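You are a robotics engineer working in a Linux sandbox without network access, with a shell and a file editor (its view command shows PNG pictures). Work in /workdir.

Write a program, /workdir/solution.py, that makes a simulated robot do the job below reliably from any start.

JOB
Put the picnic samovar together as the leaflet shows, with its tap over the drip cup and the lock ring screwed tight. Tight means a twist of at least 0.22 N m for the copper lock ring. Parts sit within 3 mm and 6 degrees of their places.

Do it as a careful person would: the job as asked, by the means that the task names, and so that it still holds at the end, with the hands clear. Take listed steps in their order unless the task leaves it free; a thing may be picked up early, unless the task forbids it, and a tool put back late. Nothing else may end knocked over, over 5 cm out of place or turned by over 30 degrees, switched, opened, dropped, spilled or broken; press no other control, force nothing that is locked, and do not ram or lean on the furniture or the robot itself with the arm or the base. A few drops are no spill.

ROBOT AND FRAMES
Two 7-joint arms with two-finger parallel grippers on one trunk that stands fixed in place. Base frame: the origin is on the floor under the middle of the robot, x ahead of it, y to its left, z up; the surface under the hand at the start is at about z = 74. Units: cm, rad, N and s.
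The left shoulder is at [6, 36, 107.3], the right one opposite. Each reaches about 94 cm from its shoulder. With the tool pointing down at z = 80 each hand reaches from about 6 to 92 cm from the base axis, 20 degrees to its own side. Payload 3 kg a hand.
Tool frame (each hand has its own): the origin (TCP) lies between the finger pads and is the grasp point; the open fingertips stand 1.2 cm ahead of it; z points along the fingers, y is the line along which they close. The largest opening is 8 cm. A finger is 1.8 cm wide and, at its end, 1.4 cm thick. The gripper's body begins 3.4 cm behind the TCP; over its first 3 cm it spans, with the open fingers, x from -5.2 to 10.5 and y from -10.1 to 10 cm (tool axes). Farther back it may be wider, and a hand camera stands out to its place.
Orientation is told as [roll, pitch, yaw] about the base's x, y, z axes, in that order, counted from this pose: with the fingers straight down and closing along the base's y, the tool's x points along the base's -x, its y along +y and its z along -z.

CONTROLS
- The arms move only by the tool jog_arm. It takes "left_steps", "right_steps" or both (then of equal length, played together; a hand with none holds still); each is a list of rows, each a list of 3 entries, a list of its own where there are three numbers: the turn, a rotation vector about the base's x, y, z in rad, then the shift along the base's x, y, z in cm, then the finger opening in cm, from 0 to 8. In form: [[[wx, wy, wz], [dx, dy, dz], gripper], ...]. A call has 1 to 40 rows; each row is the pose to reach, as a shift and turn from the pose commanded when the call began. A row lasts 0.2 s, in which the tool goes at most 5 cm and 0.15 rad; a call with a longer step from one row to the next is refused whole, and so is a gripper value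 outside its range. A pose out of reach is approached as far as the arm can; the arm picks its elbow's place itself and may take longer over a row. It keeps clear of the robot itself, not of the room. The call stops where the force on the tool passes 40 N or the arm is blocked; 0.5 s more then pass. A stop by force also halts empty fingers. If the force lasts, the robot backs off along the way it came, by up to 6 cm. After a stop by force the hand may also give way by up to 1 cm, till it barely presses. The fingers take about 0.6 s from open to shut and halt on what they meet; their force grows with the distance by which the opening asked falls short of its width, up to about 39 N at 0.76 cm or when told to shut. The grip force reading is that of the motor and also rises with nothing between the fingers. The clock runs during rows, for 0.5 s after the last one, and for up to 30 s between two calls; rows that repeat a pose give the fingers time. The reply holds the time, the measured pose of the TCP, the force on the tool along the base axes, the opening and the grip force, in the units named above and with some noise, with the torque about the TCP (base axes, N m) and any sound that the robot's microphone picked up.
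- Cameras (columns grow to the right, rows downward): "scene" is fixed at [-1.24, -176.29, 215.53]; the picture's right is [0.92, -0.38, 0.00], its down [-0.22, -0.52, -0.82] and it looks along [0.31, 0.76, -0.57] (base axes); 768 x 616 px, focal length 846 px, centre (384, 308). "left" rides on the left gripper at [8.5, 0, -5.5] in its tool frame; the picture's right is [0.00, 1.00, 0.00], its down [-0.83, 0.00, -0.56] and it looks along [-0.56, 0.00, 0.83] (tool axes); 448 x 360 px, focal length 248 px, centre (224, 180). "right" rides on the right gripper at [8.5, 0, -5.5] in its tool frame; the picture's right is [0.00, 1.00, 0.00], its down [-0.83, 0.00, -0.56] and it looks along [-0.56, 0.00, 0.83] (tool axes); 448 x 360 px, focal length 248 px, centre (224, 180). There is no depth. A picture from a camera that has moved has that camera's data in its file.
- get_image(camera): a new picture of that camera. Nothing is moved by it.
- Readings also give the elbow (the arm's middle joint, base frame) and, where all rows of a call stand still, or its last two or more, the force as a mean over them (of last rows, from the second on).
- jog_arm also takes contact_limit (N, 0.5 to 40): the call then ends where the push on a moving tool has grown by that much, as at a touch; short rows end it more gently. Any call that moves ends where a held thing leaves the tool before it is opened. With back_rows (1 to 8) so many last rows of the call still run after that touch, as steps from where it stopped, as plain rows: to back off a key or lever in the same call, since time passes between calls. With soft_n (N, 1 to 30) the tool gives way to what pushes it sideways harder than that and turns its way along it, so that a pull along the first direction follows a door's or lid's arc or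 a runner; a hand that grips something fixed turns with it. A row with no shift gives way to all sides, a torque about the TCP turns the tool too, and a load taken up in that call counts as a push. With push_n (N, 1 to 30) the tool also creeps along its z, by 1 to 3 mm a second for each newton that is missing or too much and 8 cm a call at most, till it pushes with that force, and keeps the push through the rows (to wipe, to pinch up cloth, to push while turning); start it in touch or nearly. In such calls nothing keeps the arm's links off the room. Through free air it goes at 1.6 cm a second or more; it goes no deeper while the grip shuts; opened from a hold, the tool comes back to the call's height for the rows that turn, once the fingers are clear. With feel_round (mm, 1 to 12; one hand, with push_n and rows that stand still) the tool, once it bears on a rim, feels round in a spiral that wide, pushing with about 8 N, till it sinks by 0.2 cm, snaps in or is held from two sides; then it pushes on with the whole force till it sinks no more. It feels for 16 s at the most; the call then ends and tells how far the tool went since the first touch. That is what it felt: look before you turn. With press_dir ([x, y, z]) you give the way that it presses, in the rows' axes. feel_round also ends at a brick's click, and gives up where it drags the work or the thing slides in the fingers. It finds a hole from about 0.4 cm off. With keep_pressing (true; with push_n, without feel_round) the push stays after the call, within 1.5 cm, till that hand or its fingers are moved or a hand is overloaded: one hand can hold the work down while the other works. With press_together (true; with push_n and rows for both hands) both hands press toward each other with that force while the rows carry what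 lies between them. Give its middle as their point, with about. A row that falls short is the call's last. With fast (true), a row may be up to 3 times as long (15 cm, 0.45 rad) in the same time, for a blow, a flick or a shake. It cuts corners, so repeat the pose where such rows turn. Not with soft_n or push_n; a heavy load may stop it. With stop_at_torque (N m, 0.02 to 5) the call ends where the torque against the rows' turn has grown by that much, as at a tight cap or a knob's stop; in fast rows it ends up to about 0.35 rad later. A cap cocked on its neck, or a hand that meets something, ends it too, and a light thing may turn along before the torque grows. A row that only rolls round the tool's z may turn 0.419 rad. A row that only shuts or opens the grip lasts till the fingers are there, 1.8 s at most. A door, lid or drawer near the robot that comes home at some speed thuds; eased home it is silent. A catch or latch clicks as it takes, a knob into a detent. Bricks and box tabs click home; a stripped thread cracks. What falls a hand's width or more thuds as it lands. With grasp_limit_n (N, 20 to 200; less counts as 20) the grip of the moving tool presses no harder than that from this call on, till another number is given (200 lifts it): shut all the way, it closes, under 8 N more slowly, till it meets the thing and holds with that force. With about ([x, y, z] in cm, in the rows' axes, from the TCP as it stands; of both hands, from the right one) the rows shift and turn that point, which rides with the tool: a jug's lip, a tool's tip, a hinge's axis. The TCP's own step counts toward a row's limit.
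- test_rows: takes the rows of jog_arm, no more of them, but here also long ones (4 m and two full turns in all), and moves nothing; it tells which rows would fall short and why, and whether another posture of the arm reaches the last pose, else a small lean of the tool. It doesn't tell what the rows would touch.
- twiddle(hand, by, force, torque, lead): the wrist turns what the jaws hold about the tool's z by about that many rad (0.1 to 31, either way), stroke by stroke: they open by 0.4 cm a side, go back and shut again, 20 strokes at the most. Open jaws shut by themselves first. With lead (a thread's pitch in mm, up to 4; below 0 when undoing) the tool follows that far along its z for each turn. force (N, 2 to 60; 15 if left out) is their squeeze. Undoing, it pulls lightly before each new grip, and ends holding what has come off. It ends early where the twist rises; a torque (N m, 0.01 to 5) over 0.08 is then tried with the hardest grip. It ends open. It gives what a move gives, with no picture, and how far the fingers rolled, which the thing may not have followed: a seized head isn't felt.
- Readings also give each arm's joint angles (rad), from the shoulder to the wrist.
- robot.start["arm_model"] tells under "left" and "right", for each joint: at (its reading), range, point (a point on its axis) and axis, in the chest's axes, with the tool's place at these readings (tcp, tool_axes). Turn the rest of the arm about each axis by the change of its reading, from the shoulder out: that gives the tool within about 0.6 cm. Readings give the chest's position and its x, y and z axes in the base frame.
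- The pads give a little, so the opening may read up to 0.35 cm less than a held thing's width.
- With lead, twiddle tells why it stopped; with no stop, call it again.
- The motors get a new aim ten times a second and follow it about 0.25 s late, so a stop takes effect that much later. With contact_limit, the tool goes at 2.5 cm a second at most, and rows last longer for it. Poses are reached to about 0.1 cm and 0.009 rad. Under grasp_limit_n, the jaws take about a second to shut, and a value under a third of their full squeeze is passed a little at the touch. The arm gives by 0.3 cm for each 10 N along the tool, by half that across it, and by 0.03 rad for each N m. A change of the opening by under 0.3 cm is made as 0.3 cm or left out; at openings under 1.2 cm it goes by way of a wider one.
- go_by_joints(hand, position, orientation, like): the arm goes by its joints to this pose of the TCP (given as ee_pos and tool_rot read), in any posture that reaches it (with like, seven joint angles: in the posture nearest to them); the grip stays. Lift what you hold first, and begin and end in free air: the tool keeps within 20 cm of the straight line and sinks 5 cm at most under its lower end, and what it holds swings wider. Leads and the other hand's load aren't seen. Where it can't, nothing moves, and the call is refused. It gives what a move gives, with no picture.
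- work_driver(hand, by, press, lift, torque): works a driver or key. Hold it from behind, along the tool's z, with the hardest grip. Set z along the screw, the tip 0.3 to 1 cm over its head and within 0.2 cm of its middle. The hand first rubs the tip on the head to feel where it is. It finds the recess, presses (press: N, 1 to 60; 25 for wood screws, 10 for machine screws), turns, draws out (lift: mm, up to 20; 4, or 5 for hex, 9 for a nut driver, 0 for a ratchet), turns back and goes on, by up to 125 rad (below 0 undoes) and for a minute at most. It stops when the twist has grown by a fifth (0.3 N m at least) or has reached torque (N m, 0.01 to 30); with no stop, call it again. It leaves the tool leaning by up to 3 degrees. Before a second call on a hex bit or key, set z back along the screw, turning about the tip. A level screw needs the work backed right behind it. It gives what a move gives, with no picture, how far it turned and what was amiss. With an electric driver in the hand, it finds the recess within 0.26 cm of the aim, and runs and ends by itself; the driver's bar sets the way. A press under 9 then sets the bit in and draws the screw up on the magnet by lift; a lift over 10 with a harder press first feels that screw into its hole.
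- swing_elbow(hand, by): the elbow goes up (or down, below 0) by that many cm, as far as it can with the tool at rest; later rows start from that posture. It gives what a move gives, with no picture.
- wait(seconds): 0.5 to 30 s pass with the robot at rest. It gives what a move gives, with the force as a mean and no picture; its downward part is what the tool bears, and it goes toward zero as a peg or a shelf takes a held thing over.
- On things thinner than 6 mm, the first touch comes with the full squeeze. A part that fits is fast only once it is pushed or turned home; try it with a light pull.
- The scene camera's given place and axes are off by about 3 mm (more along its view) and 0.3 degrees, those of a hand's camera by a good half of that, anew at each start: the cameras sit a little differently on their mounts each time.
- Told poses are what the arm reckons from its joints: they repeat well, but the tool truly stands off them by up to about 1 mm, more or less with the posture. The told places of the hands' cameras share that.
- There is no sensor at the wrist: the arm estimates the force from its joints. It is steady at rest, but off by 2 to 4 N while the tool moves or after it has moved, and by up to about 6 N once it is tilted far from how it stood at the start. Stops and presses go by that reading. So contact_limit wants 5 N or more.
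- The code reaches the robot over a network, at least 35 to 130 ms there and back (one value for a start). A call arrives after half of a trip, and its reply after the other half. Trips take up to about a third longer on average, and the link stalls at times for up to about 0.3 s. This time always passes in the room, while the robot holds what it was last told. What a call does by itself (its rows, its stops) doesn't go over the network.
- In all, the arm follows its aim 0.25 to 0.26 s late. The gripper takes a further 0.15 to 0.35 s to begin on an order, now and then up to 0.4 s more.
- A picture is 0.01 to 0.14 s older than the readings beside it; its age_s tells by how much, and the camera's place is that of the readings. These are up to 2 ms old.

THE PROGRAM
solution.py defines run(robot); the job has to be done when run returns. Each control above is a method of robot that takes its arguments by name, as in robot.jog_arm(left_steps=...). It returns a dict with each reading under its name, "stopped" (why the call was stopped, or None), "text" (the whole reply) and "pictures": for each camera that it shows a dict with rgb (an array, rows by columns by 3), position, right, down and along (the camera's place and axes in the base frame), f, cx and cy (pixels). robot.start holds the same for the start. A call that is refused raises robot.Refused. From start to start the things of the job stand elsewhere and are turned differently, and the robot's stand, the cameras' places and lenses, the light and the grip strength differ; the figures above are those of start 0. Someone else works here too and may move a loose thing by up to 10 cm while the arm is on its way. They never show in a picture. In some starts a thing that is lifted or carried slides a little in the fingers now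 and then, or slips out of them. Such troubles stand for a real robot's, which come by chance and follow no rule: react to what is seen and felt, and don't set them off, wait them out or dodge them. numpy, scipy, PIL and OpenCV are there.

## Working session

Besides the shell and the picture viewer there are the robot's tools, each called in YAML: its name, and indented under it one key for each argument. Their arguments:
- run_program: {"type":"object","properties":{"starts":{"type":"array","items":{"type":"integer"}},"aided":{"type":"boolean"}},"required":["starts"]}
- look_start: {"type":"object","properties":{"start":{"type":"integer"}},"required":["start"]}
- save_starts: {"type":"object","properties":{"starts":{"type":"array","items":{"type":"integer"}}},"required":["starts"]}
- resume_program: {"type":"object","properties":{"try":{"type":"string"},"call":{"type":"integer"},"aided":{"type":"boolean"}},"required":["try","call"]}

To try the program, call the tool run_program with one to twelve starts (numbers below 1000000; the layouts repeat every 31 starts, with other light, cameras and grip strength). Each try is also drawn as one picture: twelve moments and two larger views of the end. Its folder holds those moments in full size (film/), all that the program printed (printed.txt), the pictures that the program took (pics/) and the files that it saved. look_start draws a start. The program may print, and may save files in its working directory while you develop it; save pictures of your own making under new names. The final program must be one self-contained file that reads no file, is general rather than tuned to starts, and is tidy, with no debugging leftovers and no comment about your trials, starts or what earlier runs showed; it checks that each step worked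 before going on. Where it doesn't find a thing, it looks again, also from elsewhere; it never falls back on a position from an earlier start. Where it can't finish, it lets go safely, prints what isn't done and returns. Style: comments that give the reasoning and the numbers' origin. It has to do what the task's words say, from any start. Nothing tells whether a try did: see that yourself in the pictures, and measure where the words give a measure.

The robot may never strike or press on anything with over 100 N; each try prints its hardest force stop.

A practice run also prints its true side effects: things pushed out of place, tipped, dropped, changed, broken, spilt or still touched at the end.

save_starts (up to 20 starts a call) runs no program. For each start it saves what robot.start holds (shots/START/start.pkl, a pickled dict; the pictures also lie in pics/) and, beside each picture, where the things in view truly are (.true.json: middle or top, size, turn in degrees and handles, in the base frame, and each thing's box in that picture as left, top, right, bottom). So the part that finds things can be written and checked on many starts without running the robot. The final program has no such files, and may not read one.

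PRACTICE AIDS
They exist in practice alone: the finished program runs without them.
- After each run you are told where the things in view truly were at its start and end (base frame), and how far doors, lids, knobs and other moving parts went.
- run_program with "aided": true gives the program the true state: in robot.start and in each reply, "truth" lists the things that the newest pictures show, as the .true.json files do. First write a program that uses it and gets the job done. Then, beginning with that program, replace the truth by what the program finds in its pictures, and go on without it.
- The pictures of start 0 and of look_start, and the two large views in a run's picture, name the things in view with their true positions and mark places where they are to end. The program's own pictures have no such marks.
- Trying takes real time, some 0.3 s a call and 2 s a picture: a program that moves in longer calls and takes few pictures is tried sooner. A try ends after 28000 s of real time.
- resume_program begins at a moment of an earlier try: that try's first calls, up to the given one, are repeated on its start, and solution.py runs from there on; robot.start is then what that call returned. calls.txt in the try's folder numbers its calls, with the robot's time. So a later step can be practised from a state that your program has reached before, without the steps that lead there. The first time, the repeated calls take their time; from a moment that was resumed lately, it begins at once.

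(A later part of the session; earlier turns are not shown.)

```bash
cd /workdir && cat dev/tail.py dev/build.sh dev/sv.py dev/lg.sh dev/data.py dev/tplan.py dev/tstay.py dev/taside.py
```

```text
# ======== development instrumentation (not part of the final program)
import pickle, time, traceback
np.set_printoptions(suppress=True, precision=2, linewidth=220)
_LOG = open("log.txt", "w"); _SHOTS = []; _TRUTH = {}; _T0 = time.time(); _ST = {"t": 0, "n": 0}
_NAMES={'samovar foot':'foot','ash drawer':'drawer','samovar tank':'tank','iron grate':'grate','samovar ring lid':'lid','tap key':'key','brass drip cup':'cup','samovar crown':'crown','blue china cover':'cover','blue china pot':'pot','copper lock ring':'ring'}
_OFF={'foot':(4.18,0),'drawer':(0,-1.87),'tank':(2.87,0),'pot':(0,-0.2)}
def _log(*a): print(f"[{_ST['n']:3d} {_ST['t']:5.0f}]", *a, file=_LOG, flush=True)
def _truth(r):
    for o in r.get("truth") or []:
        if o["name"] in _NAMES:
            n=_NAMES[o["name"]]; _TRUTH[n]=(upright(o['centre'][0],o['centre'][1],o['foot_top_z'][0],np.radians(o['yaw']+90))@frame((*_OFF.get(n,(0,0)),0)),o['tilt'],_ST['n'])
def _p(pose): return f"{pose[:3,3]} h{np.degrees(heading_of(pose)):.1f} t{np.degrees(tilt_of(pose)):.1f}"
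class _Robot:
    def __init__(s, r): s._r = r; s.start = r.start; s.Refused = r.Refused
    def __getattr__(s, k):
        f = getattr(s._r, k)
        def call(**kw):
            r = f(**kw); _ST["n"] += 1; _ST["t"] = r.get("time", _ST["t"]); _truth(r)
            if k != "get_image":
                h = kw.get("hand") or ("left" if "left_steps" in kw else "right")
                extra = [l for l in r["text"].split("\n") if l and not l.startswith(("left", "right", "chest", "time", "stopped"))]
                _log(" ", k[:4], h[0], len(kw.get(h + "_steps", [])), {a: b for a, b in kw.items() if "steps" not in a and a != "hand"} or "", r[h + "_ee_pos"], r[h + "_tool_rot"], "F", r[h + "_contact_force"], "w", r[h + "_width"], r[h + "_gripper_force"], (r["stopped"] or "")[:150], str(extra or "")[:400])
            return r
        return call
_look = Arm.look
def _mylook(self):
    got = {}; real = self.robot
    class Tap:
        def get_image(_, **kw): got["r"] = real.get_image(**kw); return got["r"]
    self.robot = Tap(); v = _look(self); self.robot = real
    v.index = len(_SHOTS)
    _SHOTS.append(dict(picture=got["r"]["pictures"][self.side], cam=self.side, tool=self.pose.copy(), width=self.width, mount=np.median(self.mounts or [np.zeros(3)], 0), held=self.held, grip=None if self.grip is None else self.grip.copy(), poses={k: p.copy() for k, p in _JOB[0].table.poses.items()}, trays=list(_JOB[0].table.trays), stands=list(_JOB[0].table.stands), seated=list(_JOB[0].table.seated), truth={n: t for n, t in _TRUTH.items() if t[2] == _ST["n"]}, call=_ST["n"], fits=[]))
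    _log("  look", v.index, self.side); return v
Arm.look = _mylook
_fit = fit; _QUIET = [0]; _WATCH = []
def fit(views, shape, expected, spread, others=(), about=None):
    seen = _fit(views, shape, expected, spread, others, about)
    if _WATCH and seen.share > 0.2: _WATCH.append(f"{next(n for n, s in SHAPES.items() if s is shape)}:{seen.support:.2f}/{seen.share:.1f}")
    if not _QUIET[0]:
        n = next((n for n, s in SHAPES.items() if s is shape), "tray" if shape is TRAY else "key" if shape is KEY_IN_STAND else "stack")
        t = _TRUTH.get(n); e = f"ERR {seen.pose[:3,3]-t[0][:3,3]} h{np.degrees(wrap(heading_of(seen.pose)-heading_of(t[0])))*(not shape.round):.1f} tt{t[1]}" if t and t[2] >= _ST["n"] - 1 else ""
        _log(f"    fit {n}{'*' if about is not None else ''} {[v.index for v in views]} s{spread[0]} sup {seen.support:.2f} sh {seen.share:.2f} n{seen.length} {_p(seen.pose)} d{(seen.pose-expected)[:3,3]}", e)
        _SHOTS[views[-1].index]["fits"].append((n, seen.pose, seen.support))
    return seen
def _quiet(f):
    def g(*a, **k):
        _QUIET[0] += 1
        try: r = f(*a, **k)
        finally: _QUIET[0] -= 1
        if f.__name__ == "search" and r[0] > 0.3: _log("    search", next((n for n, s in SHAPES.items() if s is a[1]), "?"), a[0].index, f"{r[0]:.2f}", _p(r[1]))
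        return r
    return g
search = _quiet(search); righted = _quiet(righted)
def _wrap(cls, name, show=None):
    f = getattr(cls, name)
    def g(self, *a, **k):
        if not show: _log(name.upper(), *[x if isinstance(x, str) else getattr(x, "side", "") for x in a])
        try: r = f(self, *a, **k)
        except Mishap as e: _log("MISHAP in", name, e); raise
        if show: _log(name.upper(), show(a, r))
        return r
    setattr(cls, name, g)
for _n in "survey grasp put let_go put_back hold_tank free_tank tighten shift square_key review".split(): _wrap(Job, _n)
_wrap(Job, "misfit", lambda a, r: f"{a[0]} {r[0]:.2f} tilt {np.degrees(r[1]):.1f} askew {np.degrees(r[2]):.1f}")
_watch = Job.watch
def _mywatch(self, view, *a):
    _QUIET[0] += 1; _WATCH[:] = [1]
    try: _watch(self, view, *a)
    finally: _QUIET[0] -= 1; _log("    watch", *_WATCH[1:]); _WATCH[:] = []
Job.watch = _mywatch
_plan = Table.plan
def _myplan(self, name, seat, arms, **k):
    r = _plan(self, name, seat, arms, **k)
    if self is _JOB[0].table and r[1]: _log(f"PLAN {name} cost {r[0]:.1f} {r[1].side} grasp {r[1].angles(self.poses[name]@r[2])} spin {heading_of(r.spin):.2f} {k}")
    return r
Table.plan = _myplan
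_wrap(Table, "aside", lambda a, r: r[0] + _p(r[1]))
_wrap(Table, "site", lambda a, r: _p(r))
_JOB = [None]; _init = Job.__init__
def _myinit(self, robot): _JOB[0] = self; _init(self, robot)
Job.__init__ = _myinit
_run = run
def run(robot):
    _truth(robot.start)
    try: _run(_Robot(robot))
    except Exception: traceback.print_exc(file=_LOG); print(traceback.format_exc()[-600:])
    _log("END", round(time.time() - _T0), "s real"); pickle.dump(_SHOTS, open("shots.pkl", "wb")); print("calls", _ST["n"], "time", _ST["t"], "pictures", len(_SHOTS))
#!/bin/bash
cd /workdir; cat src/*.py > dev/core.py
if [ "$1" = final ]; then cp dev/core.py solution.py; else cat dev/core.py dev/tail.py > solution.py; fi
python3 -m pyflakes dev/core.py 2>/dev/null; python3 -c "import ast;ast.parse(open('solution.py').read())"
from data import *
import glob
def shots(run):
    return pickle.load(open(glob.glob(f'runs/{run:03d}_*/shots.pkl')[0],'rb'))
def vw(s):
    v=View(s['picture'],s['tool'],s['width'],s['mount']); v.raw=s['picture']['rgb']; return v
def show(run,idx,out='dev/a.png',size=(620,480),names=None,truth=False,crop=False):
    S=shots(run); ims=[]
    for i in idx:
        s=S[i]; v=vw(s); P=dict(s['poses'])
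        if s['held']: P[s['held']]=s['tool']@s['grip']
        for n,p,_ in s['fits']:
            if n in SHAPES: P[n]=p
        if truth: P.update({n:t[0] for n,t in s['truth'].items()})
        th=[(SHAPES[n],p) for n,p in P.items() if names is None or n in names]
        im=overlay(v,th,size=size,crop=crop,others=[(SHAPES[n],p) for n,p in P.items() if names is not None and n not in names]) if th else cv2.resize(v.raw,None,fx=size[0]/448,fy=size[0]/448)[::-1,::-1].copy()
        cv2.putText(im,f'{i} c{s["call"]}',(4,16),0,0.5,(255,255,0),1); ims.append(im)
    return ims

def shots(run,start=None):
    return pickle.load(open(glob.glob(f'runs/{run:03d}_start{"*" if start is None else start}/shots.pkl')[0],'rb'))
#!/bin/bash
# lg.sh run start from to [width]
grep -v search runs/$(printf %03d $1)_start$2/log.txt | awk -v a=$3 -v b=$4 '{n=substr($0,2,3)+0; if(n>=a&&n<=b)print}' | sed -e 's/stopped in row \([0-9]*\) ([a-z]* hand): the force on the tool changed by as much as was asked/TOUCH \1/' -e "s/'contact_limit': /cl/" -e 's/  */ /g' | cut -c1-${5:-170}
import sys; sys.path.append('dev')
import pickle,numpy as np,cv2,json,glob,time
from core import *
from mont import mont
np.set_printoptions(suppress=True,precision=2,linewidth=200)
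STARTS=list(range(20))+list(range(31,51))
NAMES={'samovar foot':'foot','ash drawer':'drawer','samovar tank':'tank','iron grate':'grate','samovar ring lid':'lid','tap key':'key','brass drip cup':'cup','samovar crown':'crown','blue china cover':'cover','blue china pot':'pot','copper lock ring':'ring','samovar tank tray':'trayL','china teapot tray':'trayR'}
OFF={'foot':(4.18,0),'drawer':(0,-1.87),'tank':(2.87,0),'pot':(0,-0.2)}
def true_pose(o):
    n=NAMES[o['name']]; T=upright(o['centre'][0],o['centre'][1],o['foot_top_z'][0],np.radians(o['yaw']+90)); return T@frame((*OFF.get(n,(0,0)),0))
def load(k):
    s=pickle.load(open(f'shots/{k}/start.pkl','rb')); tr={}
    for f in glob.glob(f'shots/{k}/pics/*.true.json'):
        d=json.load(open(f))
        for o in (d if isinstance(d,list) else d.get('things',d.get('truth',[]))):
            if o['name'] in NAMES: tr[NAMES[o['name']]]=true_pose(o)
    return s,tr
def tool_of(s,h): return frame(s[h+'_ee_pos'],Rotation.from_euler('xyz',s[h+'_tool_rot']).as_matrix()@TOOL_DOWN)
def view(s,h,mount=np.zeros(3)):
    v=View(s['pictures'][h],tool_of(s,h),s[h+'_width'],mount); v.raw=s['pictures'][h]['rgb']; return v
def overlay(v,things,k=3,pad=12,size=None,crop=True,others=()):
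    uv=[];fl=[]
    for sh,pose in things:
        p,w,pr=sh.edges(carry(inverse(pose),v.eye)); X=carry(pose,p); ok=v.unhidden(X,[t for t in [*things,*others] if t[1] is not pose]); uv.append(v.project(X)[0][ok]); fl.append(pr[ok])
    uv=np.concatenate(uv); fl=np.concatenate(fl)
    lo,hi=np.array([0,0]),v.size
    if crop and len(uv): lo=np.maximum(uv.min(0)-pad,0).astype(int); hi=np.minimum(uv.max(0)+pad,v.size).astype(int)
    if size: k=min(size[0]/(hi-lo)[0],size[1]/(hi-lo)[1])
    im=cv2.resize(v.raw[lo[1]:hi[1],lo[0]:hi[0]],None,fx=k,fy=k,interpolation=cv2.INTER_CUBIC); im=(255*(im/255.)**0.75).astype(np.uint8)
    for q,f in zip((uv-lo+0.5)*k-0.5,fl): cv2.circle(im,(int(round(q[0])),int(round(q[1]))),1 if k>2.5 else 0,(255,0,0) if f else (0,255,0),-1)
    return im[::-1,::-1].copy()
from data import *
class R:
    def __init__(s,st): s.start=st
for k in eval(sys.argv[1]):
    s,tr=load(k); s2,tr2=load(k+31); tr={**tr2,**tr}
    if len(tr)<13: print(k,'incomplete',len(tr)); continue
    t0=time.time(); job=Job(R(s)); T=job.table; T.trays=[tr['trayL'],tr['trayR']]; T.stands=[tr['key']]; T.poses={n:tr[n] for n in PARTS}
    site=T.site(job.arms); out=[f"foot {tr['foot'][:2,3]} {np.degrees(heading_of(tr['foot'])):.0f} -> {site[:2,3]} {np.degrees(heading_of(site)):.0f} |"]
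    for n in PARTS:
        seat=site if n=='foot' else T.seat(n)
        try:
            c,arm,g,spin=T.plan(n,seat,job.arms); assert arm; a=arm.angles(T.poses[n]@g); b=arm.angles(seat@spin@g)
            out.append(f"{n[:3]} {arm.side[0]} {c:.0f} {a[1]:.2f}".replace('-0.00','0').replace('0.00','0'))
        except AssertionError as e: out.append(f"{n} FAIL")
        T.poses[n]=seat; T.seated.append(n)
        if n=='ring': c,a,b,g=T.plan_twist(job.arms); out.append(f'TW {a.side[0]} {c:.0f}')
    print(k,round(time.time()-t0),' '.join(out),flush=True)
from data import *
class R:
    def __init__(s,st): s.start=st
for k in eval(sys.argv[1]):
    s,tr=load(k); s2,tr2=load(k+31); tr={**tr2,**tr}
    job=Job(R(s)); T=job.table; T.trays=[tr['trayL'],tr['trayR']]; T.stands=[tr['key']]; T.poses={n:tr[n] for n in PARTS}
    foot=tr['foot']; drawer = frame(np.add(PARTS["drawer"].seat, PARTS["drawer"].entry))
    room = skin_of([(SHAPES["foot"], np.eye(4)), (SHAPES["drawer"], drawer)], 0.7)
    c=clearance(carry(foot,room),T.things('foot'))
    out=[]
    for n in PARTS:
        seat=foot if n=='foot' else T.seat(n)
        cst,arm,g,spin=T.plan(n,seat,job.arms)
        out.append(f"{n[:3]} {arm.side[0]} {cst:.0f} {arm.angles(T.poses[n]@g)[1]:.2f}".replace('-0.00','0').replace('0.00','0') if arm else n+' FAIL')
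        T.poses[n]=seat
        if n=='ring': cs,a,b,g=T.plan_twist(job.arms); out.append(f'TW {a.side[0]} {cs:.0f}')
    print(k,foot[:2,3],f"{np.degrees(heading_of(foot)):.0f} room {c:.1f}",' '.join(out),flush=True)
from sv import *
S=pickle.load(open('runs/015_start1/shots.pkl','rb')); s=S[-1]
class R:
    def __init__(s,st): s.start=st
job=Job(R(load(1)[0])); T=job.table; T.poses=s['poses']; T.trays=s['trays']; T.stands=s['stands']; T.seated=s['seated']
t=time.time(); print(T.plan('drawer',T.seat('drawer'),job.arms).cost,T.plan('drawer',T.seat('drawer'),job.arms,True).cost,time.time()-t)
o,sp=T.aside('drawer',T.seat('drawer'),job.arms); print(o,sp[:3,3],T.poses[o][:3,3],time.time()-t)
print(T.plan('key',T.poses['key'],job.arms)[::2])
```

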